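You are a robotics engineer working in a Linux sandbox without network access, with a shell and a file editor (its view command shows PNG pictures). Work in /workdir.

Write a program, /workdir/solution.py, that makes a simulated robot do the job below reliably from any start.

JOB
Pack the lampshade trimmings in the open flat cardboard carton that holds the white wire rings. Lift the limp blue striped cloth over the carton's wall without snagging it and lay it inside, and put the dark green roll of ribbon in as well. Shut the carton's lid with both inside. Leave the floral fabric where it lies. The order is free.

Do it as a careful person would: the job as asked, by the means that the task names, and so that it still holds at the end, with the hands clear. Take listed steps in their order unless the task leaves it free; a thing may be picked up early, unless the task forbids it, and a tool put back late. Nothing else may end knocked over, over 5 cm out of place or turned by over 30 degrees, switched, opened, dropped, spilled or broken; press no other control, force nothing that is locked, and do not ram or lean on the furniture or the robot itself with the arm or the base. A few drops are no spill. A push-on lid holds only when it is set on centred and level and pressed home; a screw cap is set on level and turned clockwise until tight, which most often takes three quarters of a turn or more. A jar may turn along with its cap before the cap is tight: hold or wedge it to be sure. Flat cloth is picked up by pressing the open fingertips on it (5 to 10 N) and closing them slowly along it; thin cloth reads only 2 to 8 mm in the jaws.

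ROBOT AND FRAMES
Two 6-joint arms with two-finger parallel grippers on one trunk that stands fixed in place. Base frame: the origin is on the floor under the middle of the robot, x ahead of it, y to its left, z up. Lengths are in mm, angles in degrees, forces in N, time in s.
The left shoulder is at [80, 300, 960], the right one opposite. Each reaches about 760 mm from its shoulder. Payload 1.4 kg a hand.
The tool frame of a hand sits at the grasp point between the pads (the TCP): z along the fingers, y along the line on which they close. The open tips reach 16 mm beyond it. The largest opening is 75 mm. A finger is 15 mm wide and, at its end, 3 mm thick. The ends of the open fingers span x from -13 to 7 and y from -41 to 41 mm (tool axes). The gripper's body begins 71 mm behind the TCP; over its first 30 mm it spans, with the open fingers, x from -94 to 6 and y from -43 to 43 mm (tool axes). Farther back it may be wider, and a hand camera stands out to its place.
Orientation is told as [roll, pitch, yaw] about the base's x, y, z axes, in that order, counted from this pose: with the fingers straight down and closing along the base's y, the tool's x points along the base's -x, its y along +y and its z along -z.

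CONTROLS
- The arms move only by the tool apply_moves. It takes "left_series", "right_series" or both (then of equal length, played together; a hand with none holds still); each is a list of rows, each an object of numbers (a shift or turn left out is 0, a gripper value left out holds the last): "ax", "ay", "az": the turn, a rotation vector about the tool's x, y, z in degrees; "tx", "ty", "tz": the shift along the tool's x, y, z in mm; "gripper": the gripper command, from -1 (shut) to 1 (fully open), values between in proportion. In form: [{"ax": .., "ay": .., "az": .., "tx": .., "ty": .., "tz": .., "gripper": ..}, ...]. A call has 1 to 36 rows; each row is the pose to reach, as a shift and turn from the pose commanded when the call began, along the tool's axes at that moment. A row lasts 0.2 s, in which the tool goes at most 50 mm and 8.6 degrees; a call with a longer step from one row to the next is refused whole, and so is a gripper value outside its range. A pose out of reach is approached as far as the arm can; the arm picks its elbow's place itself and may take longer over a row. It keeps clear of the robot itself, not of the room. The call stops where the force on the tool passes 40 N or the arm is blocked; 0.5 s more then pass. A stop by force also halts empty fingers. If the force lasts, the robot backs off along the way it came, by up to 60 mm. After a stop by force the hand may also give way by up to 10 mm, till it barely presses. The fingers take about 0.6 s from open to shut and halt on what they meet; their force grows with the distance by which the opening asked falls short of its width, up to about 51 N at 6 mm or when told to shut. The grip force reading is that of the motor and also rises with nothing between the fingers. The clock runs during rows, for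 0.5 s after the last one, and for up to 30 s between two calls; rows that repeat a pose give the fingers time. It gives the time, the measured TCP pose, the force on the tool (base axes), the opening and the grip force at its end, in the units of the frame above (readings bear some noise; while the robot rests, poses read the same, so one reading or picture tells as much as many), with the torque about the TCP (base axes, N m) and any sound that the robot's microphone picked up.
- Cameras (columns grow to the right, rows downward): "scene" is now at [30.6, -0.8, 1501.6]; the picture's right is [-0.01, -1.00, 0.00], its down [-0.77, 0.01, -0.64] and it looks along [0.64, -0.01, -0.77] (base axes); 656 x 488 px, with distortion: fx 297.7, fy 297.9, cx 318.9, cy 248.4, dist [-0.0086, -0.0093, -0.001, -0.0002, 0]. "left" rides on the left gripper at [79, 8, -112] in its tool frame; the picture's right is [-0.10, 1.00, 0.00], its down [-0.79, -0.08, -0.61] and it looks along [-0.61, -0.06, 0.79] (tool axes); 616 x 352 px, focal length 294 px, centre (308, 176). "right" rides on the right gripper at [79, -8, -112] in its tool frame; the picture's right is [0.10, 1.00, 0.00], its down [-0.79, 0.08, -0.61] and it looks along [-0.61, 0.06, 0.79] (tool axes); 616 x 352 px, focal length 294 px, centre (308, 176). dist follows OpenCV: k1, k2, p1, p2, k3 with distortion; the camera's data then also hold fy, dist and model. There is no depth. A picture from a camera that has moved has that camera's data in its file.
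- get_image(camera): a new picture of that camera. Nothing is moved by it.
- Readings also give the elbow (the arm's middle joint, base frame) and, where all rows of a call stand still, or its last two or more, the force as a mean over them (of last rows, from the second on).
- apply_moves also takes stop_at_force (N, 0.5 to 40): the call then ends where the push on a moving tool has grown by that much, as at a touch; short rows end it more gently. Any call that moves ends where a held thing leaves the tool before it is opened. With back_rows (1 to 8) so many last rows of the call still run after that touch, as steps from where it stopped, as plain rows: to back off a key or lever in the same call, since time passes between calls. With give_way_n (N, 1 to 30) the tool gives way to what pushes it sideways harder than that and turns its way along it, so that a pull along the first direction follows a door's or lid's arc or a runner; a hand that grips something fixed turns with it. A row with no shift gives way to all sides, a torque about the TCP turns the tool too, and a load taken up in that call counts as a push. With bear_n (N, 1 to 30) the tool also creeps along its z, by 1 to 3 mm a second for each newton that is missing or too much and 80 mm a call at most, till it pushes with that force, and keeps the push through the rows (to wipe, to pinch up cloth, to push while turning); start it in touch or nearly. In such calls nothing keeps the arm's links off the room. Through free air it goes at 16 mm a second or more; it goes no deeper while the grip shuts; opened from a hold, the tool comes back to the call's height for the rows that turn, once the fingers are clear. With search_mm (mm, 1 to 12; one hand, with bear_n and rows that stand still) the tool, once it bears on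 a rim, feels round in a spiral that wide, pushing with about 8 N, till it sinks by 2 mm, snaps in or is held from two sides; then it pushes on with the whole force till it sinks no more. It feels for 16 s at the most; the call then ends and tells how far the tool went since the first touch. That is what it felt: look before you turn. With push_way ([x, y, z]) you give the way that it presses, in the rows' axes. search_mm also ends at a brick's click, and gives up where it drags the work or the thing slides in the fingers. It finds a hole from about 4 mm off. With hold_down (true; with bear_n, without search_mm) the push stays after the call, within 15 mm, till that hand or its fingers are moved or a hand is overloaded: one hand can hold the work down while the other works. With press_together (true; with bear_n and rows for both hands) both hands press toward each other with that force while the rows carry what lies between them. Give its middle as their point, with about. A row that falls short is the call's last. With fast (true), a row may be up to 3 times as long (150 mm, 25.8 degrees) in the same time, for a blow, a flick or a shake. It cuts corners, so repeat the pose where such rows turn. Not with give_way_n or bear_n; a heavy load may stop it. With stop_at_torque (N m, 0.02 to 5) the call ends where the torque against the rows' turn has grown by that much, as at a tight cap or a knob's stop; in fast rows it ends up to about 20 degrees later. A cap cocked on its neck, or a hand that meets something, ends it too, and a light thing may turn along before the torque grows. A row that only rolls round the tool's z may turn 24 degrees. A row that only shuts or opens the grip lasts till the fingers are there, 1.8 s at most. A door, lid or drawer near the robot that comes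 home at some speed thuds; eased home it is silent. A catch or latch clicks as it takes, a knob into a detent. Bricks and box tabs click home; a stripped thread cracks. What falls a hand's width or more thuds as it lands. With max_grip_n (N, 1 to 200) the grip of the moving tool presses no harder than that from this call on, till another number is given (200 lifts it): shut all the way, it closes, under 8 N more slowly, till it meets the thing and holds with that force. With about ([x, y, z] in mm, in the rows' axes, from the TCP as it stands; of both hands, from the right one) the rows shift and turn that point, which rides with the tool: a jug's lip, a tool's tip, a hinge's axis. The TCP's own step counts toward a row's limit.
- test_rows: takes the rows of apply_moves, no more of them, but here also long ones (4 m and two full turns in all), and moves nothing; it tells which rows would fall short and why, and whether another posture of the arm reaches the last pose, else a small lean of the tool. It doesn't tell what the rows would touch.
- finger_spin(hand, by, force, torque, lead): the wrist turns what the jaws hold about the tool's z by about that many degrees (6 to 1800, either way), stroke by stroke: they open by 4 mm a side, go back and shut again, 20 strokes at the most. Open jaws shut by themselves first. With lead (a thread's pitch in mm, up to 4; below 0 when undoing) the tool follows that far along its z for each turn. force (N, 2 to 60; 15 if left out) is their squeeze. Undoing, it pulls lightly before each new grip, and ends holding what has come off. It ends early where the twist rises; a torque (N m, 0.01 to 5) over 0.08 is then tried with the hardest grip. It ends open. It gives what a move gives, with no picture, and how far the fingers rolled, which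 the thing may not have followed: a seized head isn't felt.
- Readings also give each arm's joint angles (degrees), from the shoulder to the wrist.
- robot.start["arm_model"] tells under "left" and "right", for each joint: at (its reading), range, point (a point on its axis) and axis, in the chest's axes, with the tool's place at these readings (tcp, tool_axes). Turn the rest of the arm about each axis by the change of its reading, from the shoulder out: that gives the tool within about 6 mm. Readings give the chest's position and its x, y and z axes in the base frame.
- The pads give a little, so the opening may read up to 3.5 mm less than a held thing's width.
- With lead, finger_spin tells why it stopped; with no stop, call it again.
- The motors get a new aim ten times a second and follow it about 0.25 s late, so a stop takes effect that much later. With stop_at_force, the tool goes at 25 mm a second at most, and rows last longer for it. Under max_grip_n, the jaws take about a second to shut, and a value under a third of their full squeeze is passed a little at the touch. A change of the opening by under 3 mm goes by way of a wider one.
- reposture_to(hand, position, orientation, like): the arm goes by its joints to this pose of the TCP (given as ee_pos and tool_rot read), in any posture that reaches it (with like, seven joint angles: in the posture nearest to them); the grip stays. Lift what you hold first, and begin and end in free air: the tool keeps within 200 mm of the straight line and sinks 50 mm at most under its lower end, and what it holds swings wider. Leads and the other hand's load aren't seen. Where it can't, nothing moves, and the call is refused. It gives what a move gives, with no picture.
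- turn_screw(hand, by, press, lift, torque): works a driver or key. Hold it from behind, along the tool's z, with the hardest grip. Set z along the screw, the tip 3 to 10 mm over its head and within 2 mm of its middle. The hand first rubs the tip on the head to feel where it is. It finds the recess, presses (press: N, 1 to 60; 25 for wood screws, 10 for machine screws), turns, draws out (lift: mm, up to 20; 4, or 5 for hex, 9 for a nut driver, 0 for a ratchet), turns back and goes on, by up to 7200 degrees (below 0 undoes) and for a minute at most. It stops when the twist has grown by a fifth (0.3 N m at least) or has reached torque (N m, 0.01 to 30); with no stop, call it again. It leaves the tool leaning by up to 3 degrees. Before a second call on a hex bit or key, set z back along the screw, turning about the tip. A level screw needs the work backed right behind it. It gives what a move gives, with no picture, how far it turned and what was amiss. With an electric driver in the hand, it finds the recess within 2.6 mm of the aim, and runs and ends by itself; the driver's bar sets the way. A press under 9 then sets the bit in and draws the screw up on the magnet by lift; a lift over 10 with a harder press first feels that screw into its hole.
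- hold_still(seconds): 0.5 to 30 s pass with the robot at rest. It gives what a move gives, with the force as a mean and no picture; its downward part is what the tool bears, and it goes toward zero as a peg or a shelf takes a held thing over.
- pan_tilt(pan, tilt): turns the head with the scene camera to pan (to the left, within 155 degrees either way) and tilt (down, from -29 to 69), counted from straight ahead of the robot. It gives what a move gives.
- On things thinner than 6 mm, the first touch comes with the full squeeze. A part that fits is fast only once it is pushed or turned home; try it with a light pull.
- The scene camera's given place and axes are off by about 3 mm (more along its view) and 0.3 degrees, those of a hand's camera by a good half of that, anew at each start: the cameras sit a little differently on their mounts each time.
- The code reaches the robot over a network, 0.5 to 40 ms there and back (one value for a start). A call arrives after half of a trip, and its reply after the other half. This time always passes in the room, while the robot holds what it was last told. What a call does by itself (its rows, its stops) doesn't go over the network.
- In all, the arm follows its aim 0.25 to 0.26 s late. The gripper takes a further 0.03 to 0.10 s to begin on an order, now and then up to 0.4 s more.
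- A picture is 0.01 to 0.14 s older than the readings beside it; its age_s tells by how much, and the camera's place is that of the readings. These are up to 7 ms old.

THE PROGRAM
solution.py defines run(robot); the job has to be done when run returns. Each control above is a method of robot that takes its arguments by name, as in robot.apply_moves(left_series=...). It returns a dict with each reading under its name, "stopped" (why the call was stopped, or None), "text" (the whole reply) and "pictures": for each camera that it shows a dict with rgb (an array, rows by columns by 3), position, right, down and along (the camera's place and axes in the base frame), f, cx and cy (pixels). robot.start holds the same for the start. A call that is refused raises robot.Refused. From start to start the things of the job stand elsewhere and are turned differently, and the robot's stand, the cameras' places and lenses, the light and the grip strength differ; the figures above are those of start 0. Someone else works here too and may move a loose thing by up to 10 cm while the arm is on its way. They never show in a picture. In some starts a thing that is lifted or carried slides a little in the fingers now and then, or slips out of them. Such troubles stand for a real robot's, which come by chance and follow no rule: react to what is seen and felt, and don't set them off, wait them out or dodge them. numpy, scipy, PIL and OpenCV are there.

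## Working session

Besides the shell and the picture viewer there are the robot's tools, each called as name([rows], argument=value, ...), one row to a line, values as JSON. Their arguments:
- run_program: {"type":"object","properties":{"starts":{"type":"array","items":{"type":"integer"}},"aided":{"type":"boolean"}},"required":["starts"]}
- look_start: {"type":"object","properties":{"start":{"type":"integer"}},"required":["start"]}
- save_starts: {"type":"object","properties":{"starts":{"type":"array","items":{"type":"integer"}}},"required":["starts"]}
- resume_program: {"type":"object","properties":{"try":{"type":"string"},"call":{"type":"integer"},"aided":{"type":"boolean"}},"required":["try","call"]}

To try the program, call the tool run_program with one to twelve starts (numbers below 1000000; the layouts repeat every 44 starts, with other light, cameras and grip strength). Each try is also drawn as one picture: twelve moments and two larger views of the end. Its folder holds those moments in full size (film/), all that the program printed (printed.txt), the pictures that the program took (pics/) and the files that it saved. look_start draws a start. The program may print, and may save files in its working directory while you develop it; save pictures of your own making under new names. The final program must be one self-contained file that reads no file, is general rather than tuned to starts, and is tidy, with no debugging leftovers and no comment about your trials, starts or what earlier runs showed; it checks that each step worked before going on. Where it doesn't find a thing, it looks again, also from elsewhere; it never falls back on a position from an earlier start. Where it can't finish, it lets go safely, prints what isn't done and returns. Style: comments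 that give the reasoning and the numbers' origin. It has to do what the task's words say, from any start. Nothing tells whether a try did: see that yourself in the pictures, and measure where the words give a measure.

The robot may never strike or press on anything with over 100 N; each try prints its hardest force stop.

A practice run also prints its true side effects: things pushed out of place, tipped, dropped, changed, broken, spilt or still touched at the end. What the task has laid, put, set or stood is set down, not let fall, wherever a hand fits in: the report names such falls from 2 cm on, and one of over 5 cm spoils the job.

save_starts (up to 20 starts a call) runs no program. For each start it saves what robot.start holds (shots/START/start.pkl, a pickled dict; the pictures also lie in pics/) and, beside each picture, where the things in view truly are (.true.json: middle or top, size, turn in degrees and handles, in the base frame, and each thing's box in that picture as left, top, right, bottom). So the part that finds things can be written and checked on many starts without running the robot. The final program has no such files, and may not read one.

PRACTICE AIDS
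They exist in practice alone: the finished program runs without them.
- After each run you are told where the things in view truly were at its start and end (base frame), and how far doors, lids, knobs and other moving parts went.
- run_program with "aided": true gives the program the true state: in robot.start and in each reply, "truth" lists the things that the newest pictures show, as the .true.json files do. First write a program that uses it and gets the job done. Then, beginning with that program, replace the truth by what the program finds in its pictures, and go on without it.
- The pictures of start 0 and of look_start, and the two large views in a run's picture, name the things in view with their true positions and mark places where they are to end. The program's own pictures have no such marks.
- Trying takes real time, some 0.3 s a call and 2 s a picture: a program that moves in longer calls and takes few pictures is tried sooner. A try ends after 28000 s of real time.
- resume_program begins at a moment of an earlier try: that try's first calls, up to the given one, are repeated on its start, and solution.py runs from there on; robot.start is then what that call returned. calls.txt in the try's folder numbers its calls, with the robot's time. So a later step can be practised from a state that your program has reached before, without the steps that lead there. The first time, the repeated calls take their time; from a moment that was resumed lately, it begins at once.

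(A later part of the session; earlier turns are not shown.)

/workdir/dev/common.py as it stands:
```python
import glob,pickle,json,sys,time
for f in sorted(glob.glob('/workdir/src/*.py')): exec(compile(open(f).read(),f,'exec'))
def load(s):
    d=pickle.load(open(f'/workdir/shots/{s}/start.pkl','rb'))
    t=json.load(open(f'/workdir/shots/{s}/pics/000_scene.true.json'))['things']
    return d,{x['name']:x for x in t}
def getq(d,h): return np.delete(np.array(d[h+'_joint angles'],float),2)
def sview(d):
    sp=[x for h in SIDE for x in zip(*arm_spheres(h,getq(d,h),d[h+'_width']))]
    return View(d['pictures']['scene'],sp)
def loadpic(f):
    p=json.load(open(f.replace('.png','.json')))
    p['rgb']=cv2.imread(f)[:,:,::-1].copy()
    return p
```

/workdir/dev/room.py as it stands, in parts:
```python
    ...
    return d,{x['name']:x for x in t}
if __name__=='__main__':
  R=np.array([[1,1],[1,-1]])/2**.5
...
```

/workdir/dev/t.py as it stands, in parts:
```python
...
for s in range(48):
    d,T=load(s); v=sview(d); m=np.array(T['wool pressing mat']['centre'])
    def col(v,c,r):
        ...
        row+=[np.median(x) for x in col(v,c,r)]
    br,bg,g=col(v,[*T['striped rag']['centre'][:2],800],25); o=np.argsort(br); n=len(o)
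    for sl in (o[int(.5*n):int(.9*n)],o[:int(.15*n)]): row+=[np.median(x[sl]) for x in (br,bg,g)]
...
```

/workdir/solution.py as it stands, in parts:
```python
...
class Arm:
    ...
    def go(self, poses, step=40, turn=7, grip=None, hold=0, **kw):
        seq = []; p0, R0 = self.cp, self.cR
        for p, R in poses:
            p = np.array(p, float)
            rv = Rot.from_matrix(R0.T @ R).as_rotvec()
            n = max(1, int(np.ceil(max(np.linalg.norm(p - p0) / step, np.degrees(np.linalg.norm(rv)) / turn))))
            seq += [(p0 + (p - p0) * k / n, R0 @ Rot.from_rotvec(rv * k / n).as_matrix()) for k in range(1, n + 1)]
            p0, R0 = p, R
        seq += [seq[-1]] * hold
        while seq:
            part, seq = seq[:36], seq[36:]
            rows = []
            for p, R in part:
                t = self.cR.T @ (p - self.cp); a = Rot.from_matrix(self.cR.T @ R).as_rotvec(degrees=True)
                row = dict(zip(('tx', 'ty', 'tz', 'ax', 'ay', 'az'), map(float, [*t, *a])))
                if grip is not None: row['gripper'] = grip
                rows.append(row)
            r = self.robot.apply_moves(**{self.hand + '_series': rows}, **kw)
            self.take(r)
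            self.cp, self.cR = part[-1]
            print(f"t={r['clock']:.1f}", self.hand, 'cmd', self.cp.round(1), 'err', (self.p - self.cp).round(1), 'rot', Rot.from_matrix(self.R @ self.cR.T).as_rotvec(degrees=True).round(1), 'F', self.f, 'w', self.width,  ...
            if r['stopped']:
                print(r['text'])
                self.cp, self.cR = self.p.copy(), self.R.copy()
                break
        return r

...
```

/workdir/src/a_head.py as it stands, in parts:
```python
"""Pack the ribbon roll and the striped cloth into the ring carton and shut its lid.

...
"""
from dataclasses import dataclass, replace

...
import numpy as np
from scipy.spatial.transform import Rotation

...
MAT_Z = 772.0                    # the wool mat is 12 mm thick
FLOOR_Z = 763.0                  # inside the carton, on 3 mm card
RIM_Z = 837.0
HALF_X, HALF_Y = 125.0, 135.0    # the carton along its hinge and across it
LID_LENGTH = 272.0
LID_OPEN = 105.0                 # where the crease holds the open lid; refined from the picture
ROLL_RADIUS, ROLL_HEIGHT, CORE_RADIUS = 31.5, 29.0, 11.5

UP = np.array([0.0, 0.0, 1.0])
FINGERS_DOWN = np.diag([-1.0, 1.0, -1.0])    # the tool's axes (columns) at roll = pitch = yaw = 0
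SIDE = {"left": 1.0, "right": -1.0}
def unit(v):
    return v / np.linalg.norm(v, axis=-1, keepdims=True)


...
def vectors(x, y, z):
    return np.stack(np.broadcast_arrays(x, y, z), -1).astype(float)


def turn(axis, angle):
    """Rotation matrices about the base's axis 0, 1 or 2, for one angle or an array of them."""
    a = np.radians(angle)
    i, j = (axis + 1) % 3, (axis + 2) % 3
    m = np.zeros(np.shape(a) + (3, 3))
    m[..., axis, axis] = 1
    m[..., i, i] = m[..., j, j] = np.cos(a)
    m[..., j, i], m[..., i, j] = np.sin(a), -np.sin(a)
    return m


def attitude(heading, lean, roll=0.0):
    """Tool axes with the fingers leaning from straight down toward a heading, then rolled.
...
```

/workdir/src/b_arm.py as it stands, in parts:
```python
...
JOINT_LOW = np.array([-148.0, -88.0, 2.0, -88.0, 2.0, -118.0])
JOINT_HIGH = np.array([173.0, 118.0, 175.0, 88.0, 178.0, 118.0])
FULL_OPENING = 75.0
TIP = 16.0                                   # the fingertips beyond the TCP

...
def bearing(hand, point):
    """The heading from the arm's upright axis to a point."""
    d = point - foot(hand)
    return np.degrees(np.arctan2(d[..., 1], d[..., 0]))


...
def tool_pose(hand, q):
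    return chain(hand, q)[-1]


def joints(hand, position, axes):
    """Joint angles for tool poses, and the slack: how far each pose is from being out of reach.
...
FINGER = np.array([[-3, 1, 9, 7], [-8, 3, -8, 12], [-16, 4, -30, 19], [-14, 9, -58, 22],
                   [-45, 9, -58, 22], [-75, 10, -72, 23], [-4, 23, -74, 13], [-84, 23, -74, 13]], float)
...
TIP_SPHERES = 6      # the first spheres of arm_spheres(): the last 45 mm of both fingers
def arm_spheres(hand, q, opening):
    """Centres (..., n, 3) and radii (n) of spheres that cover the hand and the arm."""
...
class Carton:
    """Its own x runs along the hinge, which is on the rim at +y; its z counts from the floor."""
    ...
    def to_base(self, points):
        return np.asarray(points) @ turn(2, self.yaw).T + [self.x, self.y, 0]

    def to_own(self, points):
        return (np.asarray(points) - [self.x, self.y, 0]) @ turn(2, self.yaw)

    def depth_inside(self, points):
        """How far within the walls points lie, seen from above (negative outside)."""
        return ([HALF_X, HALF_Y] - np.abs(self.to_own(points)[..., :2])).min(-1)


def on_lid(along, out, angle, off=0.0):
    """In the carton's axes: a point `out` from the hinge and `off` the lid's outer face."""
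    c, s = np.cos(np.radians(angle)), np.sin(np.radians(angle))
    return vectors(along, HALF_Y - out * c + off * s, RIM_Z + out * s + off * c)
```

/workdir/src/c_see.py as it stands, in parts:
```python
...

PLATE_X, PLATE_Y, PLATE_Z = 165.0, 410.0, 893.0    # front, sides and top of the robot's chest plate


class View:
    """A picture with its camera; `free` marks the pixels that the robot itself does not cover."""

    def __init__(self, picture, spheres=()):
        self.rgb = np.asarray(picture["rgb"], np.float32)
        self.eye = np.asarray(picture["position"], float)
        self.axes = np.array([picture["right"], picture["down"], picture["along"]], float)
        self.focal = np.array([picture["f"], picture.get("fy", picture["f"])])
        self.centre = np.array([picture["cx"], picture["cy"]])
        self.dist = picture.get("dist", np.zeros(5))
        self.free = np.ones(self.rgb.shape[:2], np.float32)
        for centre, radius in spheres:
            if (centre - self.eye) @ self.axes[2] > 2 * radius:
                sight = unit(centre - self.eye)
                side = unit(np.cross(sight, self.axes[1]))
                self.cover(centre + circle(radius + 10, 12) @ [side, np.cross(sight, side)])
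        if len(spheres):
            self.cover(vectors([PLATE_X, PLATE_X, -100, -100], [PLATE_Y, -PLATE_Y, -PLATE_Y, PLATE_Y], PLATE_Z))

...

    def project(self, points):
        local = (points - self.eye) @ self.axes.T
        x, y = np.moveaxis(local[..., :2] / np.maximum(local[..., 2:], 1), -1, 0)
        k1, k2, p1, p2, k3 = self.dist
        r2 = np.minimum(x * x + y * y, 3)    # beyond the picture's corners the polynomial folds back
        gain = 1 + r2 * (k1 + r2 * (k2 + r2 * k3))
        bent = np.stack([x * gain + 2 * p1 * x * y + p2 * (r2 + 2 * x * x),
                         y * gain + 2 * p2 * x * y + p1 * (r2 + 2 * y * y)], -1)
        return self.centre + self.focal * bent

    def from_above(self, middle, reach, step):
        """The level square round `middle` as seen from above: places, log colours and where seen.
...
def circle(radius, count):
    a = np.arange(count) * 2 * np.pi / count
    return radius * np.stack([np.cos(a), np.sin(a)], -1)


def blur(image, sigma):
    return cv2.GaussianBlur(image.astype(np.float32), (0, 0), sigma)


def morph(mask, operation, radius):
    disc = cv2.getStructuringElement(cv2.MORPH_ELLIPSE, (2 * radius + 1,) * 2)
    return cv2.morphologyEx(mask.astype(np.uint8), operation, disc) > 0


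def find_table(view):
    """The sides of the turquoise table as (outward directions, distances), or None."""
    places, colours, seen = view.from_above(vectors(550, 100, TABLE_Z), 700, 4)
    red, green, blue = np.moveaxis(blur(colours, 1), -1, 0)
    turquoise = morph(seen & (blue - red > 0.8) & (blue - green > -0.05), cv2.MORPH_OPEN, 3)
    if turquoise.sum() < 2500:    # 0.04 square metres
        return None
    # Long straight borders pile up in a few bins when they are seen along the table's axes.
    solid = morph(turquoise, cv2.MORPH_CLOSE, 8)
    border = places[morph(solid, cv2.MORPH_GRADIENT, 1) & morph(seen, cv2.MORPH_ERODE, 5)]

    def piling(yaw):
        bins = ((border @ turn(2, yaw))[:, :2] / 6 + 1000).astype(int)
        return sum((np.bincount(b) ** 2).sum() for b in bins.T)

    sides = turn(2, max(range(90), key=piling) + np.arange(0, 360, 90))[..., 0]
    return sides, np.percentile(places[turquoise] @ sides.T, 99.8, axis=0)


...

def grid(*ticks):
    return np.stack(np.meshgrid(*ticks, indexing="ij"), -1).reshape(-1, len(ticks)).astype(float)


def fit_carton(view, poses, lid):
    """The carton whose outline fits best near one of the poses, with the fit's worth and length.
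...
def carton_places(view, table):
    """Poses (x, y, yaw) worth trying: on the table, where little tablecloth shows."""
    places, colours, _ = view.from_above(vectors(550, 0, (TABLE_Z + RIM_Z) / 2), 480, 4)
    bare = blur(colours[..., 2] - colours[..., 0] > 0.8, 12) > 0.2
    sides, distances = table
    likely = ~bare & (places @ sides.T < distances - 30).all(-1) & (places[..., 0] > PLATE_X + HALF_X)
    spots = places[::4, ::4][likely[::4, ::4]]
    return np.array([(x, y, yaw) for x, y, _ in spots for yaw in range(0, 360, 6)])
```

View /workdir/dev/z.jpg

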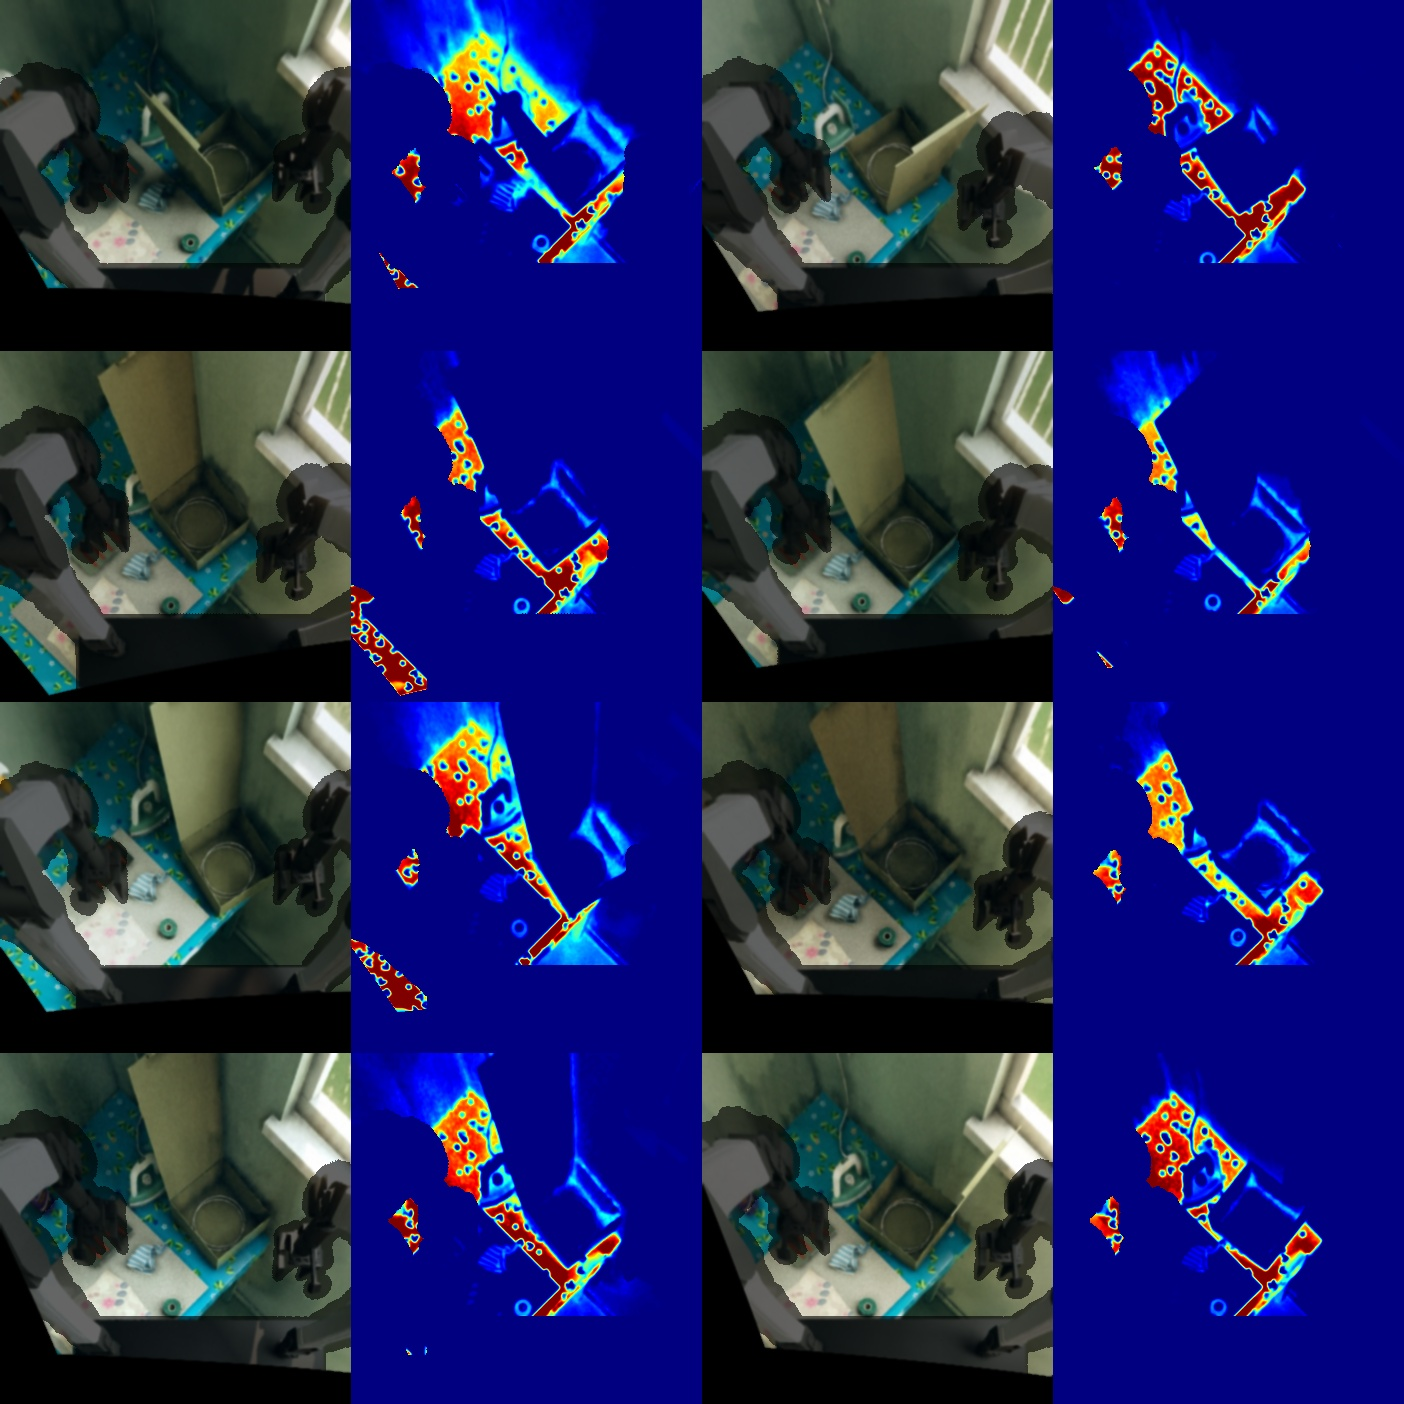

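```bash
cd /workdir; python3 - <<'E'
s=open('src/c_see.py').read()
a=s.index('    def __init__(self, picture, spheres=()):'); b=s.index('    def project(self, points):')
s=s[:a]+'''    def __init__(self, picture):
        self.rgb = np.asarray(picture["rgb"], np.float32)
        self.eye = np.asarray(picture["position"], float)
        self.axes = np.array([picture["right"], picture["down"], picture["along"]], float)
        self.focal = np.array([picture["f"], picture.get("fy", picture["f"])])
        self.centre = np.array([picture["cx"], picture["cy"]])
        self.dist = picture.get("dist", np.zeros(5))
        self.free = np.ones(self.rgb.shape[:2], np.float32)

    def cover(self, corners):
        """Mark a convex part of the robot, unless it is beside or behind the camera."""
        if (unit(corners - self.eye) @ self.axes[2] > 0.2).all():
            outline = cv2.convexHull(self.project(corners).round().astype(np.int32))
            cv2.fillConvexPoly(self.free, outline, 0)

    def cover_sphere(self, centre, radius):
        sight = unit(centre - self.eye)
        side = unit(np.cross(sight, self.axes[1]))
        self.cover(centre + circle(radius, 12) @ [side, np.cross(sight, side)])

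'''+s[b:]
s=s.replace('''PLATE_X, PLATE_Y, PLATE_Z = 165.0, 410.0, 893.0    # front, sides and top of the robot's chest plate


''','')
s=s.replace('''def grid(*ticks):
    return np.stack(np.meshgrid(*ticks, indexing="ij"), -1).reshape(-1, len(ticks)).astype(float)


''','')
s=s.replace("(blue - red > 0.8) & (blue - green > -0.05), cv2.MORPH_OPEN, 3)","(blue - red > TURQUOISE) & (blue > green), cv2.MORPH_OPEN, 2)").replace("< 2500:    # 0.04 square metres","< 1000:    # 160 square centimetres")
s=s.replace("colours[..., 0] > 0.8, 12)","colours[..., 0] > TURQUOISE, 12)")
s=s.replace('def find_table(view):','''# Blue minus red in log colours: over 1.2 on the tablecloth, about 0.6 on the roll, 0.35 on the
# cloth's blue stripes and -0.1 on the mat; shade adds up to 0.3 to each.
TURQUOISE = 1.0


def find_table(view):''')
s+='''def find_roll(view, middle, reach):
    """The middle of the roll's top face near `middle`, on that level, or None.

    All the way round it shows a dark hole, a white core and green ribbon. The tablecloth's flowers
    look much the same, but on a ground that is bluer than it is green.
    """
    step = 1.0 if reach < 200 else 2.0
    places, colours, seen = view.from_above(middle, reach, step)
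    sharp_red = blur(colours[..., 0], 1 / step)
    red, green, blue = np.moveaxis(blur(colours, 2.5 / step), -1, 0)
    ribbon = np.minimum(green - red, 6 * (green - blue)) * seen

    def shifted(image, offset):
        move = np.float32([[1, 0, -offset[0] / step], [0, 1, -offset[1] / step]])
        return cv2.warpAffine(image, move, image.shape[::-1], borderMode=cv2.BORDER_REPLICATE)

    likeness, contrast = [], 0
    for ray in circle(1, 16):
        core, wound = shifted(sharp_red, CORE_RADIUS * ray), (CORE_RADIUS + ROLL_RADIUS) / 2 * ray
        likeness.append(np.minimum.reduce([core - red, core - shifted(red, wound), shifted(ribbon, wound)]))
        contrast = contrast + core
    likeness = np.sort(likeness, 0)[4]    # a quarter of it may be hidden
    if likeness.max() < 0.15:
        return None
    best = places[np.unravel_index(likeness.argmax(), seen.shape)]
    near = np.linalg.norm(places - best, axis=-1) < 6
    return places[near][contrast[near].argmax()]


def find_cloth(view, middle, reach):
    """The places near `middle`, on that level, that the striped cloth covers, or None."""
    places, colours, seen = view.from_above(middle, reach, 2)
    red, green, blue = np.moveaxis(blur(colours, 0.8), -1, 0)
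    # White flowers and glare on the tablecloth blur into the same pale blue, so keep off it.
    tablecloth = morph(morph(blue - red > TURQUOISE, cv2.MORPH_OPEN, 2), cv2.MORPH_DILATE, 5)
    stripes = seen & ~tablecloth & (blue - red > 0.14) & (blue - green > -0.07) & (green > 3.9)
    patches = morph(morph(stripes, cv2.MORPH_CLOSE, 4), cv2.MORPH_OPEN, 3)
    pattern = np.minimum(np.abs(red - blur(red, 3)), 0.15) * morph(patches, cv2.MORPH_ERODE, 5)
    _, labels = cv2.connectedComponents(patches.astype(np.uint8))
    weights = np.bincount(labels.ravel(), pattern.ravel())
    return places[labels == weights.argmax()] if weights.max() > 15 else None


def bare_mat(view, beside):
    """Places on the mat, and how far each is from all that differs from the mat round `beside`."""
    places, colours, seen = view.from_above(vectors(*beside[:2], MAT_Z), 400, 4)
    red, green, blue = np.moveaxis(blur(colours, 1), -1, 0)
    looks = np.dstack([blue - red, blue - green, green])
    around = np.abs(np.linalg.norm(places - beside, axis=-1) - 90) < 30
    usual = np.median(looks[around & seen & (np.abs(blue - red) < 0.3)], 0)
    mat = seen & ((looks - usual > [-0.1, -0.06, -0.6]) & (looks - usual < [0.2, 0.08, 0.9])).all(-1)
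    return places, 4 * cv2.distanceTransform(mat.astype(np.uint8), cv2.DIST_L2, 5)


'''
open('src/c_see.py','w').write(s)
s=open('src/a_head.py').read()
s=s.replace('def turn(axis','''def grid(*ticks):
    return np.stack(np.meshgrid(*ticks, indexing="ij"), -1).reshape(-1, len(ticks)).astype(float)


def turn(axis''').replace('29.0, 11.5','29.0, 12.0')
open('src/a_head.py','w').write(s)
s=open('src/b_arm.py').read()
s=s.replace('''FULL_OPENING = 75.0
''','''PLATE_X, PLATE_Y, PLATE_Z = 165.0, 410.0, 893.0    # front, sides and top of the plate they stand on
FULL_OPENING = 75.0
''')
open('src/b_arm.py','w').write(s)
E
cat > src/d_plan.py <<'E'
# ---------------------------------------------------------------- planning

CLUTTER_Z = 875.0    # the iron, the tallest thing near the work, is 115 mm high


def box_distance(points, low, high):
    beyond = np.maximum(low - points, points - high)
    return np.linalg.norm(np.maximum(beyond, 0), axis=-1) + np.minimum(beyond.max(-1), 0)


@dataclass(frozen=True)
class Room:
    """What the arms keep clear of. `walls` holds (outward direction, distance) pairs."""
    carton: Carton
    walls: tuple

    def distance(self, hand, points, lid=None):
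        """From points to the carton's walls, its lid, the room's walls and the rest of the robot."""
        own = self.carton.to_own(points)
        half = np.array([HALF_X, HALF_Y])
        gap = np.hypot(box_distance(own[..., :2], -half, half), np.maximum(own[..., 2] - RIM_Z, 0))
        a = np.radians(self.carton.lid if lid is None else lid)
        y, z = HALF_Y - own[..., 1], own[..., 2] - RIM_Z
        flat = vectors(own[..., 0], y * np.cos(a) + z * np.sin(a), z * np.cos(a) - y * np.sin(a))
        # The lid counts as 10 mm thick on its inner side, where the tab stands out at its end.
        gap = np.minimum(gap, box_distance(flat, [-HALF_X, 0, -10], [HALF_X, LID_LENGTH, 3]))
        gap = np.minimum(gap, box_distance(points, [-300, -PLATE_Y, 0], [PLATE_X, PLATE_Y, PLATE_Z]))
        gap = np.minimum(gap, box_distance(points, *PARKED_BOX[other(hand)]))
        for direction, distance in self.walls:
            gap = np.minimum(gap, distance - points @ direction)
        return gap


def other(hand):
    return "left" if hand == "right" else "right"


# Parked, the arms are folded near their shoulders, out of the head's view of the work.
PARKED = {"left": joints("left", vectors(260, 430, 970), attitude(33, 10))[0],
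          "right": joints("right", vectors(225, -300, 960), attitude(0, 0))[0]}


def parked_box(hand):
    centres, radii = arm_spheres(hand, PARKED[hand], FULL_OPENING)
    return (centres - radii[:, None]).min(0), (centres + radii[:, None]).max(0)


PARKED_BOX = {hand: parked_box(hand) for hand in SIDE}


def short_of(value, wanted, scale):
    return (np.maximum(wanted - value, 0) / scale) ** 2


UNSAFE = 100.0    # plans that cost this much are not carried out


def risk(gap, slack):
    """The cost of passing obstacles by `gap` with `slack` of reach to spare.

    The carton's place is known to about 8 mm and the hand's to as much, so 30 mm are comfortable
    and under 8 mm are not acceptable.
    """
    return (short_of(gap, 30, 5) + short_of(slack, 22, 5)
            + UNSAFE * (short_of(gap, 9, 1) + short_of(slack, 7, 1)))


def optimise(cost, low, high, size=300, rounds=14, runs=3):
    """The cheapest numbers between low and high, by the cross-entropy method, and their cost."""
    low, high = np.array(low, float), np.array(high, float)
    rng, results = np.random.default_rng(0), []
    for _ in range(runs):
        trials = rng.uniform(low, high, (4 * size, len(low)))
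        trials[0] = (low + high) / 2
        for _ in range(rounds):
            costs = cost(trials)
            best = trials[np.argsort(costs)[:size // 10]]
            spread = rng.normal(size=(size, len(best))) @ (best - best.mean(0)) / np.sqrt(len(best))
            trials = np.clip(np.vstack([best, rng.choice(best[:10], size) + 0.8 * spread]), low, high)
        results.append((best[0], costs.min()))
    return min(results, key=lambda result: result[1])


@dataclass(frozen=True)
class Thing:
    name: str
    load: tuple       # spheres (depth under the TCP, radius) that it fills while it is carried
    carry_z: float    # the TCP's height at which it passes the carton's wall with room to spare
    release: float    # the opening that lets it go


ROLL = Thing("ribbon roll", ((0, 36),), RIM_Z + 70, FULL_OPENING)
# Pinched in its middle, the cloth hangs 80 to 110 mm deep and stands out by up to 70 mm.
CLOTH = Thing("striped cloth", ((15, 50), (60, 50)), RIM_Z + 135, 50.0)


@dataclass(frozen=True)
class Stroke:
    """A run of tool poses for one hand. It begins in free air and ends at the work."""
    hand: str
    positions: np.ndarray
    axes: np.ndarray
    cost: float

    def entry(self):
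        return joints(self.hand, self.positions[0], self.axes[0])[0]


def best_stroke(hand, poses, cost, low, high):
    """`poses` turns rows of numbers into runs of poses, and `cost` rates numbers and poses."""
    numbers, least = optimise(lambda x: cost(x.T, *poses(x.T[..., None])), low, high)
    positions, axes = poses(numbers[:, None])
    return Stroke(hand, positions, axes, least)


def descent(hand, bottom, top_z, swing, lean, roll, more_lean):
    """Poses straight down to `bottom`. Higher up the wrist needs more lean for the same place."""
    share = np.linspace(1, 0, 7)
    positions = bottom + UP * (share * (top_z - bottom[..., 2]))[..., None]
    outward = turn(2, bearing(hand, bottom))
    return positions, outward @ turn(1, -more_lean * share**2) @ attitude(swing, lean, roll)


def stroke_risk(room, hand, positions, axes, opening):
    q, slack = joints(hand, positions, axes)
    centres, radii = arm_spheres(hand, q, opening)
    gaps = room.distance(hand, centres) - radii
    heights = (centres[..., 2] - radii - MAT_Z)[..., TIP_SPHERES:]
    # The table's height is known better than the carton's place, by some 12 mm.
    return risk(np.minimum(gaps.min((-2, -1)), heights.min((-2, -1)) + 12), slack.min(-1))


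def plan_pick(room, hand, thing, place):
    """Down onto a place with level fingertips, as upright as the reach allows."""
    def poses(x):
        return descent(hand, place + TIP * UP, thing.carry_z, x[0], x[1], 0, x[2])

    def cost(x, positions, axes):
        return (stroke_risk(room, hand, positions, axes, FULL_OPENING)
                + (x[0] / 40) ** 2 + (x[1] / 14) ** 2 + (x[2] / 30) ** 2)

    return best_stroke(hand, poses, cost, (-110, -20, 0), (110, 40, 35))


def plan_put(room, hand, thing, held_up, roll_place):
    """Down into the carton. `held_up` is what was upright in the thing, in the tool's axes.

    The roll goes in level and toward a corner, which leaves the middle to the cloth.
    """
    def poses(x):
        return descent(hand, room.carton.to_base(vectors(*x[:3])), thing.carry_z, *x[3:])

    def cost(x, positions, axes):
        total = stroke_risk(room, hand, positions, axes, thing.release) + (x[6] / 30) ** 2
        to_walls = np.array([HALF_X - np.abs(x[0]), HALF_Y - np.abs(x[1])])
        finger_slope = np.degrees(np.arcsin(axes[:, -1, 2, 1]))
        if thing is ROLL:
            tipped = np.degrees(np.arccos(np.clip(axes[:, -1, 2] @ held_up, -1, 1)))
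            return (total + (tipped / 8) ** 2 + (finger_slope / 8) ** 2 + (x[4] / 40) ** 2
                    + short_of(to_walls - ROLL_RADIUS, 28, 4).sum(0) + short_of(np.hypot(x[0], x[1]), 90, 25)
                    + ((x[3] + x[5]) / 90) ** 2)
        if roll_place is not None:
            apart = np.linalg.norm((positions[:, -1] - roll_place)[:, :2], axis=-1)
            total = total + short_of(apart, 100, 20)
        return (total + short_of(to_walls, 120, 12).sum(0) + ((x[2] - lowest) / 10) ** 2
                + (x[4] / 25) ** 2 + (finger_slope / 25) ** 2 + ((x[3] + x[5]) / 90) ** 2)

    lowest = FLOOR_Z + (TIP if thing is ROLL else 32)
    highest = lowest + (1 if thing is ROLL else 25)
    return best_stroke(hand, poses, cost, (-85, -95, lowest, -120, 0, -150, 0), (85, 95, highest, 120, 60, 150, 35))


def plan_lid_push(room, hand, end):
    """The shut fingertips follow the lid's outer face along its arc, down to the angle `end`.

    The crease yields to under 1 N at 200 mm from the hinge; much nearer to it the light carton would
    slide instead. Pressing home stays well inside the walls, as the carton may overhang the table.
    """
    carton, home = room.carton, end == 0
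    share = np.linspace(0, 1, 11)
    angles = carton.lid + 20 + share * (end - carton.lid - 20)
    # While the lid swings it does no harm if the fingers' sides lead the tips by some degrees.
    lids = np.where(angles > carton.lid + 15, carton.lid, np.minimum(angles, carton.lid) - (3 if home else 10))
    pushing = TIP_SPHERES if home else 2 * len(FINGER)

    def poses(x):
        tips = carton.to_base(on_lid(x[0], x[1], angles, 4))
        swing, lean, roll = x[2:5] + x[5:] * share
        axes = attitude(bearing(hand, tips) + swing, lean, roll)
        return tips - TIP * axes[..., 2], axes

    def cost(x, positions, axes):
        q, slack = joints(hand, positions, axes)
        centres, radii = arm_spheres(hand, q, 0)
        gaps = room.distance(hand, centres, lids[:, None]) - radii
        gaps[:, 1:, :pushing] = np.inf
        over_clutter = np.maximum(centres[..., 2] - CLUTTER_Z, carton.depth_inside(centres) + 100) - radii
        return (risk(np.minimum(gaps, over_clutter).min((1, 2)), slack.min(1))
                + (x[0] / 50) ** 2 + ((x[1] - 205) / 20) ** 2 + (x[2] / 50) ** 2
                + (x[3] / (30 if home else 80)) ** 2 + (x[4] / 90) ** 2 + ((x[5:] / 50) ** 2).sum(0))

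    side, far = (65, 215) if home else (95, 240)
    return best_stroke(hand, poses, cost, (-side, 140, -70, 0, -120, -60, -50, -40),
                       (side, far, 70, 100, 120, 60, 50, 40))


def plan_route(room, hand, start, goal, opening, load=()):
    """Joint angles along a smooth way from start to goal that keeps clear, or None.

    The way is a cubic curve, and the search moves its two inner control points.
    """
    def curve(bends, count):
        t = np.linspace(0, 1, count)[:, None]
        return (start + t * (goal - start)
                + 3 * t * (1 - t) * ((1 - t) * bends[..., None, :6] + t * bends[..., None, 6:]))

    def gaps(q):
        centres, radii = arm_spheres(hand, q, opening)
        # Ways begin and end 30 mm over the clutter, which is enough: its height is well known.
        gap = (np.minimum(room.distance(hand, centres), centres[..., 2] - CLUTTER_Z + 20) - radii).min(-1)
        for depth, radius in load:
            centre = tool_pose(hand, q)[0] - depth * UP
            gap = np.minimum(gap, np.minimum(room.distance(hand, centre), centre[..., 2] - RIM_Z + 20) - radius)
        return gap

    def cost(bends):
        q = curve(bends, 20)
        # Near a straight elbow or a wrist at right angles, small tool steps need large joint steps.
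        slack = np.minimum(q - JOINT_LOW - [0, 0, 25, 0, 10, 0], JOINT_HIGH - [0, 0, 0, 0, 10, 0] - q).min(-1)
        gap = gaps(q)[:, 1:-1]
        return (short_of(gap, 40, 8).mean(1) + short_of(gap.min(1), 30, 5) + short_of(slack, 3, 0.5).sum(1)
                + (bends ** 2).sum(1) / 60 ** 2)

    ends = min(gaps(start), gaps(goal))
    bends = np.zeros(12)
    if gaps(curve(bends, 80)).min() < min(ends - 1, 40):
        bends, _ = optimise(cost, [-90] * 12, [90] * 12, size=150, rounds=18, runs=2)
    way = curve(bends, 80)
    return way if gaps(way).min() > min(ends - 5, 8) else None


E
cat > dev/tplan.py <<'E'
from common import *
def troom(T):
    t=T['ring carton']; m=np.array(T['wool pressing mat']['centre']); 
    u,v=unit(np.array([1.,1,0])),unit(np.array([1.,-1,0]))
    c=Carton(*t['centre'][:2],t['yaw'],105.)
    cs=c.to_base(grid((-125,125),(-135,135),(0,)))
    return Room(c,((u,u@m+580),(v,max(v@m+625,(cs@v).max()+10))))
def lean(s): return np.degrees(np.arccos(-s.axes[-1][2,2]))
if __name__=='__main__':
  for s in map(int,sys.argv[1:]):
    d,T=load(s); room=troom(T); t0=time.time(); out=f'{s:2d} y{room.carton.yaw:4.0f}'
    rp=None
    for th,n in ((ROLL,'ribbon roll'),(CLOTH,'striped rag')):
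        pl=np.array([*T[n]['centre'][:2],MAT_Z]); best=1e99; out+=' |'
        for h in SIDE:
            a=plan_pick(room,h,th,pl); b=plan_put(room,h,th,a.axes[-1][2],rp if th is CLOTH else None)
            out+=f' {h[0]} {min(a.cost,999):3.0f}/{lean(a):2.0f} {min(b.cost,999):3.0f}/{lean(b):2.0f}'
            if th is ROLL and a.cost+b.cost<best: best=a.cost+b.cost; rp=b.positions[-1]
    out+=' | '+' '.join(f'{min(999,plan_lid_push(room,h,40).cost):3.0f}' for h in SIDE)
    r2=replace(room,carton=replace(room.carton,lid=38.))
    out+=' | '+' '.join(f'{min(999,plan_lid_push(r2,h,0).cost):3.0f}' for h in SIDE)
    print(out,f'{time.time()-t0:.0f}s',flush=True)
E
cd dev; export OMP_NUM_THREADS=1 OPENBLAS_NUM_THREADS=1; (python3 tplan.py 0 1 4 6 13 & python3 tplan.py 20 28 39 34 9; wait)
```

```text
20 y -46 | l   1/ 3 999/47 r   1/ 1   2/ 7 | l   3/21  54/60 r   8/35   3/29 |   5  27 |   8   3 40s
 0 y 125 | l   3/20   2/19 r   1/ 0 999/53 | l   1/ 0   3/25 r 999/40 999/60 |   2   1 |   3   2 40s
 1 y -43 | l   2/11  10/12 r   6/18   4/12 | l   1/ 7   4/29 r 999/40   3/26 |   3 999 |   3   3 37s
28 y  58 | l   4/22 999/60 r   2/12  11/29 | l   2/10 999/60 r 999/40   9/38 |   2   2 |  28   4 37s
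 4 y  44 | l   1/ 5 999/53 r   5/26   6/33 | l   6/29  35/60 r 999/40   9/39 |   1   3 |   3   4 39s
39 y 139 | l   2/12 999/50 r   1/ 1   3/10 | l   3/21 999/55 r   8/35   4/23 | 999   1 |  11   2 39s
34 y -36 | l   1/ 0   2/ 6 r   6/29   2/26 | l   1/ 7   3/26 r 999/40   5/26 |   4 999 |   3   5 39s
 6 y 128 | l   1/ 1   9/21 r 999/40 999/60 | l   1/ 1   6/30 r 999/40 999/60 |   2   2 |   3  25 40s
 9 y -34 | l   1/ 0  30/36 r   1/ 7   1/ 8 | l   1/ 5   9/46 r 999/40   3/30 |   3  30 |   5   3 38s
13 y 136 | l   2/15 999/46 r   1/ 1  10/22 | l   3/21  57/60 r   8/35   7/33 | 999   1 |   8   3 38s
```

```bash
cd /workdir; python3 - <<'E'
s=open('src/d_plan.py').read()
a=s.index('def box_distance'); b=s.index('@dataclass(frozen=True)\nclass Room')
s=s[:a]+'''def box_distance(coordinates, low, high):
    """From points, given as one array for each coordinate, to a box; negative inside it."""
    beyond = np.array([np.maximum(a - c, c - b) for c, a, b in zip(coordinates, low, high)])
    return np.sqrt((np.maximum(beyond, 0) ** 2).sum(0)) + np.minimum(beyond.max(0), 0)


'''+s[b:]
a=s.index('        own = self.carton.to_own(points)'); b=s.index('        for direction, distance in self.walls')
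s=s[:a]+'''        x, y, z = np.moveaxis(self.carton.to_own(points), -1, 0)
        gap = np.hypot(box_distance((x, y), (-HALF_X, -HALF_Y), (HALF_X, HALF_Y)), np.maximum(z - RIM_Z, 0))
        a = np.radians(self.carton.lid if lid is None else lid)
        ahead, above = HALF_Y - y, z - RIM_Z
        in_lid = (x, ahead * np.cos(a) + above * np.sin(a), above * np.cos(a) - ahead * np.sin(a))
        # The lid counts as 10 mm thick on its inner side, where the tab stands out at its end.
        gap = np.minimum(gap, box_distance(in_lid, (-HALF_X, 0, -10), (HALF_X, LID_LENGTH, 3)))
        for box in (((-300, -PLATE_Y, 0), (PLATE_X, PLATE_Y, PLATE_Z)), PARKED_BOX[other(hand)]):
            gap = np.minimum(gap, box_distance(np.moveaxis(points, -1, 0), *box))
'''+s[b:]
s=s.replace('size=300, rounds=14, runs=3','size=150, rounds=14, runs=2').replace('size // 10]','size // 6]').replace('best[:10]','best[:6]').replace(', size=150, rounds=18, runs=2)',', size=100, rounds=18)')
open('src/d_plan.py','w').write(s)
E
cat > src/e_move.py <<'E'
# ---------------------------------------------------------------- moving

class Trouble(Exception):
    """A step did not work. The robot withdraws, looks again and begins it anew."""


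class Arm:
    """One arm. Rows count from the pose last commanded, so that pose (`aim`) is kept here."""

    def __init__(self, robot, hand):
        self.robot, self.hand = robot, hand
        self.read(robot.start)
        self.aim, self.aim_axes = self.position, self.axes
        self.clicked = False

    def read(self, reply):
        self.position = np.array(reply[f"{self.hand}_ee_pos"], float)
        self.angles = [float(a) for a in reply[f"{self.hand}_tool_rot"]]
        self.axes = Rotation.from_euler("xyz", self.angles, degrees=True).as_matrix() @ FINGERS_DOWN
        self.joints = np.delete(np.array(reply[f"{self.hand}_joint angles"], float), 2)
        self.opening = reply[f"{self.hand}_width"]

    def play(self, poses, opening=None):
        """One row for each (position, axes), at most 36 to a call."""
        for first in range(0, len(poses), 36):
            rows = []
            for position, axes in poses[first:first + 36]:
                shift = (position - self.aim) @ self.aim_axes
                spin = Rotation.from_matrix(self.aim_axes.T @ axes).as_rotvec(degrees=True)
                rows.append(dict(zip(("tx", "ty", "tz", "ax", "ay", "az"), map(float, (*shift, *spin)))))
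                if opening is not None:
                    rows[-1]["gripper"] = float(2 * opening / FULL_OPENING - 1)
            reply = self.robot.apply_moves(**{f"{self.hand}_series": rows})
            self.read(reply)
            self.clicked |= "click" in reply["text"]
            self.aim, self.aim_axes = position, axes
            if reply["stopped"]:
                self.take_aim_from_readings()
                raise Trouble(f"the {self.hand} arm was stopped ({reply['stopped']})")

    def take_aim_from_readings(self):
        """After a stop the commanded pose is unknown; reposture_to sets it outright."""
        self.aim, self.aim_axes = self.position, self.axes
        with suppress(self.robot.Refused):    # the readings alone give it to about 10 mm
            self.read(self.robot.reposture_to(hand=self.hand, position=self.position.tolist(),
                                              orientation=self.angles))

    def follow(self, positions, axes, pace=40.0, opening=None):
        """Along poses at up to `pace` mm a row, easing in and out so that a load does not swing.

        A degree counts as 5.2 mm, which keeps a row's turn under its limit of 8.6 degrees.
        """
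        positions = np.vstack([self.aim, positions])
        turns = Rotation.from_matrix([self.aim_axes, *axes])
        steps = np.maximum(np.linalg.norm(np.diff(positions, axis=0), axis=1),
                           5.2 * np.degrees((turns[:-1].inv() * turns[1:]).magnitude()))
        gone = np.append(0, np.cumsum(steps + 1e-6))
        count = int(np.ceil(gone[-1] / pace))
        speeds = np.ones(1) if count == 1 else np.array([0.5, *np.ones(count - 1), 0.5])
        marks = np.minimum(np.cumsum(speeds) / speeds.sum(), 1) * gone[-1]
        places = np.column_stack([np.interp(marks, gone, c) for c in positions.T])
        self.play(list(zip(places, Slerp(gone, turns)(marks).as_matrix())), opening)

    def shift(self, by, pace=20.0, opening=None):
        self.follow([self.aim + by], [self.aim_axes], pace, opening)

    def set_opening(self, *openings):
        for opening in openings:
            self.play([(self.aim, self.aim_axes)], opening)

    def settle_at(self, target, tolerance):
        """Friction leaves the soft arm some mm off its aim: aim off by as much the other way."""
        for _ in range(3):
            error = target - self.position
            if np.abs(error * [1, 1, 0.4]).max() < tolerance:
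                break
            self.shift(error)

    def lower_to_touch(self, lowest, step=5.0):
        """Down in steps till the hand no longer follows. Tells whether it met something.

        The force reading is swamped by friction, but the arm is a spring of about 0.3 to 0.8 N a mm,
        so a step that it does not follow presses with a few newtons only.
        """
        stalled = 0
        while self.position[2] > lowest and stalled < 2:
            before = self.position[2]
            self.shift(-step * UP)
            stalled = stalled + 1 if before - self.position[2] < 0.45 * step else 0
        return stalled == 2


E
sed -i 's/^from dataclasses import/from contextlib import suppress\nfrom dataclasses import/; s/import Rotation$/import Rotation, Slerp/' src/a_head.py
cat > src/f_job.py <<'E'
# ---------------------------------------------------------------- the job

class Job:
    def __init__(self, robot):
        self.robot = robot
        self.arms = {hand: Arm(robot, hand) for hand in SIDE}
        self.room = None
        self.roll_place = None    # once it has been seen in the carton

    # Looking

    def head_view(self):
        view = View(self.robot.get_image(camera="scene")["pictures"]["scene"])
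        view.cover(grid((-60, PLATE_X), (-PLATE_Y, PLATE_Y), (PLATE_Z,)))
        for arm in self.arms.values():
            for centre, radius in zip(*arm_spheres(arm.hand, arm.joints, arm.opening)):
                view.cover_sphere(centre, radius + 6)
        return view

    def hand_view(self, arm):
        view = View(self.robot.get_image(camera=arm.hand)["pictures"][arm.hand])
        finger = np.vstack([grid((-15, 9), (-2, 5), (TIP + 2,)), grid((-94, 8), (-2, 38), (-71,))])
        finger += [0, arm.opening / 2, 0]
        for part in (finger, finger * [1, -1, 1], grid((-96, 8), (-60, 60), (-68, -100))):
            view.cover(arm.position + part @ arm.axes.T)
        return view

    def survey(self):
        self.robot.pan_tilt(pan=0, tilt=54)
        view = self.head_view()
        table = find_table(view)
        carton, worth, length = fit_carton(view, carton_places(view, table), LID_OPEN)
        corners = carton.to_base(grid((-HALF_X, HALF_X), (-HALF_Y, HALF_Y), (0,)))
        walls = tuple((side, max(distance + 20, (corners @ side).max() + 10))
                      for side, distance in zip(*table) if side[0] > 0.3)
        self.room = Room(carton, walls)
        return view

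    # Getting about

    def draw_back(self):
        """All the things stand ahead, so straight back is the one way that is free unseen."""
        for arm in self.arms.values():
            arm.set_opening(0)
            position, axes = tool_pose(arm.hand, PARKED[arm.hand])
            arm.follow([vectors(240, arm.position[1], 935), position], [arm.axes, axes])

    def travel(self, arm, goal, opening, load=()):
        start = joints(arm.hand, arm.aim, arm.aim_axes)[0]
        way = plan_route(self.room, arm.hand, start, goal, max(arm.opening, opening or 0), load)
        if way is None:
            raise Trouble(f"the {arm.hand} arm finds no free way")
        arm.follow(*tool_pose(arm.hand, way), 30 if load else 42, opening)

    def park(self, arm):
        self.travel(arm, PARKED[arm.hand], 0)

    # Picking up and putting down

    def pick_roll(self, arm, stroke):
        place = stroke.positions[-1]
        top = place[2] - TIP + ROLL_HEIGHT
        arm.follow(stroke.positions[:5], stroke.axes[:5], 25)
        for _ in range(4):
            seen = find_roll(self.hand_view(arm), vectors(*place[:2], top), 130)
            if seen is None:
                raise Trouble("the roll is not under the hand")
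            miss = (seen - arm.position) * [1, 1, 0]
            if abs(miss @ arm.axes[:, 1]) < 1.5 and np.linalg.norm(miss) < 4:
                break
            arm.settle_at(seen + (TIP + 10) * UP, 1.2)
        arm.shift((place[2] + 6 - arm.position[2]) * UP, 12)
        arm.lower_to_touch(place[2] - 12)
        arm.shift(10 * UP)
        arm.set_opening(0)

    def pick_cloth(self, arm, stroke):
        place = stroke.positions[-1]
        self.hand_view(arm)
        arm.follow(stroke.positions[:5], stroke.axes[:5], 25)
        self.hand_view(arm)
        arm.follow(stroke.positions[5:], stroke.axes[5:], 15)
        arm.lower_to_touch(place[2] - 15)
        arm.set_opening(55, 35, 15, 0)

    def transfer(self, thing, place):
        options = []
        for hand in SIDE:
            pick = plan_pick(self.room, hand, thing, place)
            if pick.cost < UNSAFE:
                options.append((pick, plan_put(self.room, hand, thing, pick.axes[-1][2], self.roll_place)))
        pick, put = min(options, key=lambda option: option[0].cost + option[1].cost)
        arm = self.arms[pick.hand]
        self.travel(arm, pick.entry(), FULL_OPENING)
        self.hand_view(arm)
        (self.pick_roll if thing is ROLL else self.pick_cloth)(arm, pick)
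        arm.follow(pick.positions[-2::-1], pick.axes[-2::-1], 20)
        self.hand_view(arm); self.head_view()
        self.travel(arm, put.entry(), None, thing.load)
        self.hand_view(arm); self.head_view()
        if thing is ROLL:
            arm.follow(put.positions + 10 * UP, put.axes, 18)
            arm.lower_to_touch(FLOOR_Z)
            self.roll_place = arm.position
            arm.shift(10 * UP)
        else:
            arm.follow(put.positions, put.axes, 18)
        arm.set_opening(thing.release)
        arm.follow(put.positions[-2:-5:-1], put.axes[-2:-5:-1], 20)
        self.hand_view(arm)
        arm.follow(put.positions[-5::-1], put.axes[-5::-1], 20)
        self.hand_view(arm)
        self.park(arm)

    def push_lid(self, end):
        stroke = min((plan_lid_push(self.room, hand, end) for hand in SIDE), key=lambda s: s.cost)
        arm = self.arms[stroke.hand]
        self.travel(arm, stroke.entry(), 0)
        self.head_view()
        arm.follow(stroke.positions, stroke.axes, 16)
        if end == 0:
            arm.lower_to_touch(RIM_Z - 15)
        self.room = replace(self.room, carton=replace(self.room.carton, lid=end))
        arm.follow(stroke.positions[-2:(-5 if end else 0):-1], stroke.axes[-2:(-5 if end else 0):-1], 30)
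        self.park(arm)
        self.head_view()


def run(robot):
    job = Job(robot)
    job.draw_back()
    view = job.survey()
    job.transfer(ROLL, find_roll(view, vectors(450, 50, MAT_Z + ROLL_HEIGHT), 400) - ROLL_HEIGHT * UP)
    job.transfer(CLOTH, find_cloth(job.head_view(), vectors(450, 50, MAT_Z + 20), 400).mean(0) - 20 * UP)
    job.head_view()
    job.push_lid(40)
    job.push_lid(0)
E
cat > dev/harness.py <<'E'


# ================= development harness =================
import pickle as _pk, time as _tm, sys as _sys
_run = run
_LOG = []
def _fmt(v):
    if isinstance(v, Stroke): return f'{v.hand} cost {v.cost:.1f} end {v.positions[-1].round()} lean {np.degrees(np.arccos(-v.axes[-1][2,2])):.0f} q {joints(v.hand, v.positions[-1], v.axes[-1])[0].round()}'
    if isinstance(v, Carton): return f'carton {v.x:.0f} {v.y:.0f} yaw {(v.yaw+180)%360-180:.1f} lid {v.lid:.1f}'
    if isinstance(v, np.ndarray): return str(v.round(1).tolist()) if v.size <= 12 else f'{v.shape} mean {v.reshape(-1, v.shape[-1]).mean(0).round()}' if v.ndim == 2 and v.shape[1] < 8 else str(v.shape)
    if isinstance(v, tuple): return ', '.join(map(_fmt, v))
    if isinstance(v, (float, np.floating)): return f'{v:.2f}'
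    return str(v)
def _wrap(name):
    f = globals()[name]
    def g(*a, **k):
        t = _tm.process_time(); r = f(*a, **k)
        _LOG.append(f'      {name}: {_fmt(r)} ({_tm.process_time() - t:.1f}s)')
        return r
    globals()[name] = g
for _n in [n for n in list(globals()) if n.startswith(('find_', 'plan_', 'fit_'))]: _wrap(_n)
_print = print
def print(*a):
    _LOG.append('PRINT ' + ' '.join(map(str, a))); _print(*a)
class _Proxy:
    def __init__(s, robot):
        s._r = robot; s.start = robot.start; s.Refused = robot.Refused; s.n = 0; s.last = robot.start; s.views = []; s.tr = ''
    def __getattr__(s, name):
        def call(**k):
            s.n += 1
            fr = _sys._getframe(1); who = []
            while fr and len(who) < 5: who.append(fr.f_code.co_name); fr = fr.f_back
            who = '<'.join([w for w in who if w not in ('play', 'follow')][:2])
            try: r = getattr(s._r, name)(**k)
            except s.Refused as e:
                _LOG.append(f'{s.n} REFUSED {name} {e}'); raise
            if name == 'get_image':
                s.views.append((s.n, k['camera'], who, {a: b for a, b in s.last.items() if a.startswith(('left', 'right'))}, r.get('truth')))
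                _LOG.append(f'{s.n} image {k["camera"]} {who}')
            else:
                s.last = r
                h = 'left' if 'left_series' in k or k.get('hand') == 'left' else 'right'
                extra = [l for l in r['text'].split('\n') if not l.startswith(('left', 'right', 'chest', 'head', 'clock'))]
                _LOG.append(f"{s.n} t={r['clock']:.1f} {who} {h[0]} {r[h+'_ee_pos']} F{r[h+'_force']} w {r[h+'_width']} g {r[h+'_grasp_force']} {r['stopped'] or ''} {extra or ''}")
            if r.get('truth'):
                T = {x['name']: x for x in r['truth']}
                tr = '; '.join(f"{n.split()[-1]} " + (str(T[n]['now']) if 'now' in T[n] else f"{[int(c) for c in T[n]['centre']]} {T[n].get('tilt', T[n].get('top_z'))}") for n in ('ribbon roll', 'striped rag', 'ring carton', 'ring carton lid') if n in T)
                if tr != s.tr: _LOG.append('         TRUE ' + tr); s.tr = tr
            return r
        return call
def run(robot):
    p = _Proxy(robot)
    try: _run(p)
    finally:
        open('log.txt', 'w').write('\n'.join(_LOG) + '\n'); _pk.dump(p.views, open('views.pkl', 'wb'))
E
cat > dev/build.sh <<'E'
cd /workdir; cat src/*.py dev/harness.py $1 > solution.py; python3 -m py_compile solution.py; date
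E
sh dev/build.sh; cd dev;  export OMP_NUM_THREADS=1 OPENBLAS_NUM_THREADS=1; (python3 tplan.py 0 4 6 13 & python3 tplan.py 20 28 39 9; wait)
```

```text
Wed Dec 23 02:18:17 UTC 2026
20 y -46 | l   1/ 3 999/48 r   1/ 1   2/ 7 | l   3/21  55/60 r   8/35   3/26 |   5  28 |   8   4 6s
 0 y 125 | l   3/20   2/21 r   1/ 0 999/50 | l   1/ 0   4/25 r 999/40 999/30 |   2   1 |   3   2 7s
28 y  58 | l   4/22 999/59 r   2/12  11/28 | l   2/10 999/60 r 999/40  10/40 |   2   2 |  27   4 6s
 4 y  44 | l   1/ 5 999/53 r   5/26   6/33 | l   6/29  35/60 r 999/40  10/40 |   1   4 |   3   4 6s
39 y 139 | l   2/12 999/49 r   1/ 1   4/11 | l   3/21 999/55 r   8/35   4/23 | 999   1 |  14   2 5s
 6 y 128 | l   1/ 1  10/21 r 999/40 999/57 | l   1/ 1   8/36 r 999/40 999/57 |   2   2 |   3  25 5s
 9 y -34 | l   1/ 0  30/36 r   1/ 7   2/10 | l   1/ 5  11/44 r 999/40   3/31 |   3  30 |   5   4 6s
13 y 136 | l   2/15 999/47 r   1/ 1  10/21 | l   3/21  58/60 r   8/35   8/32 | 999   1 |   9   3 5s
```

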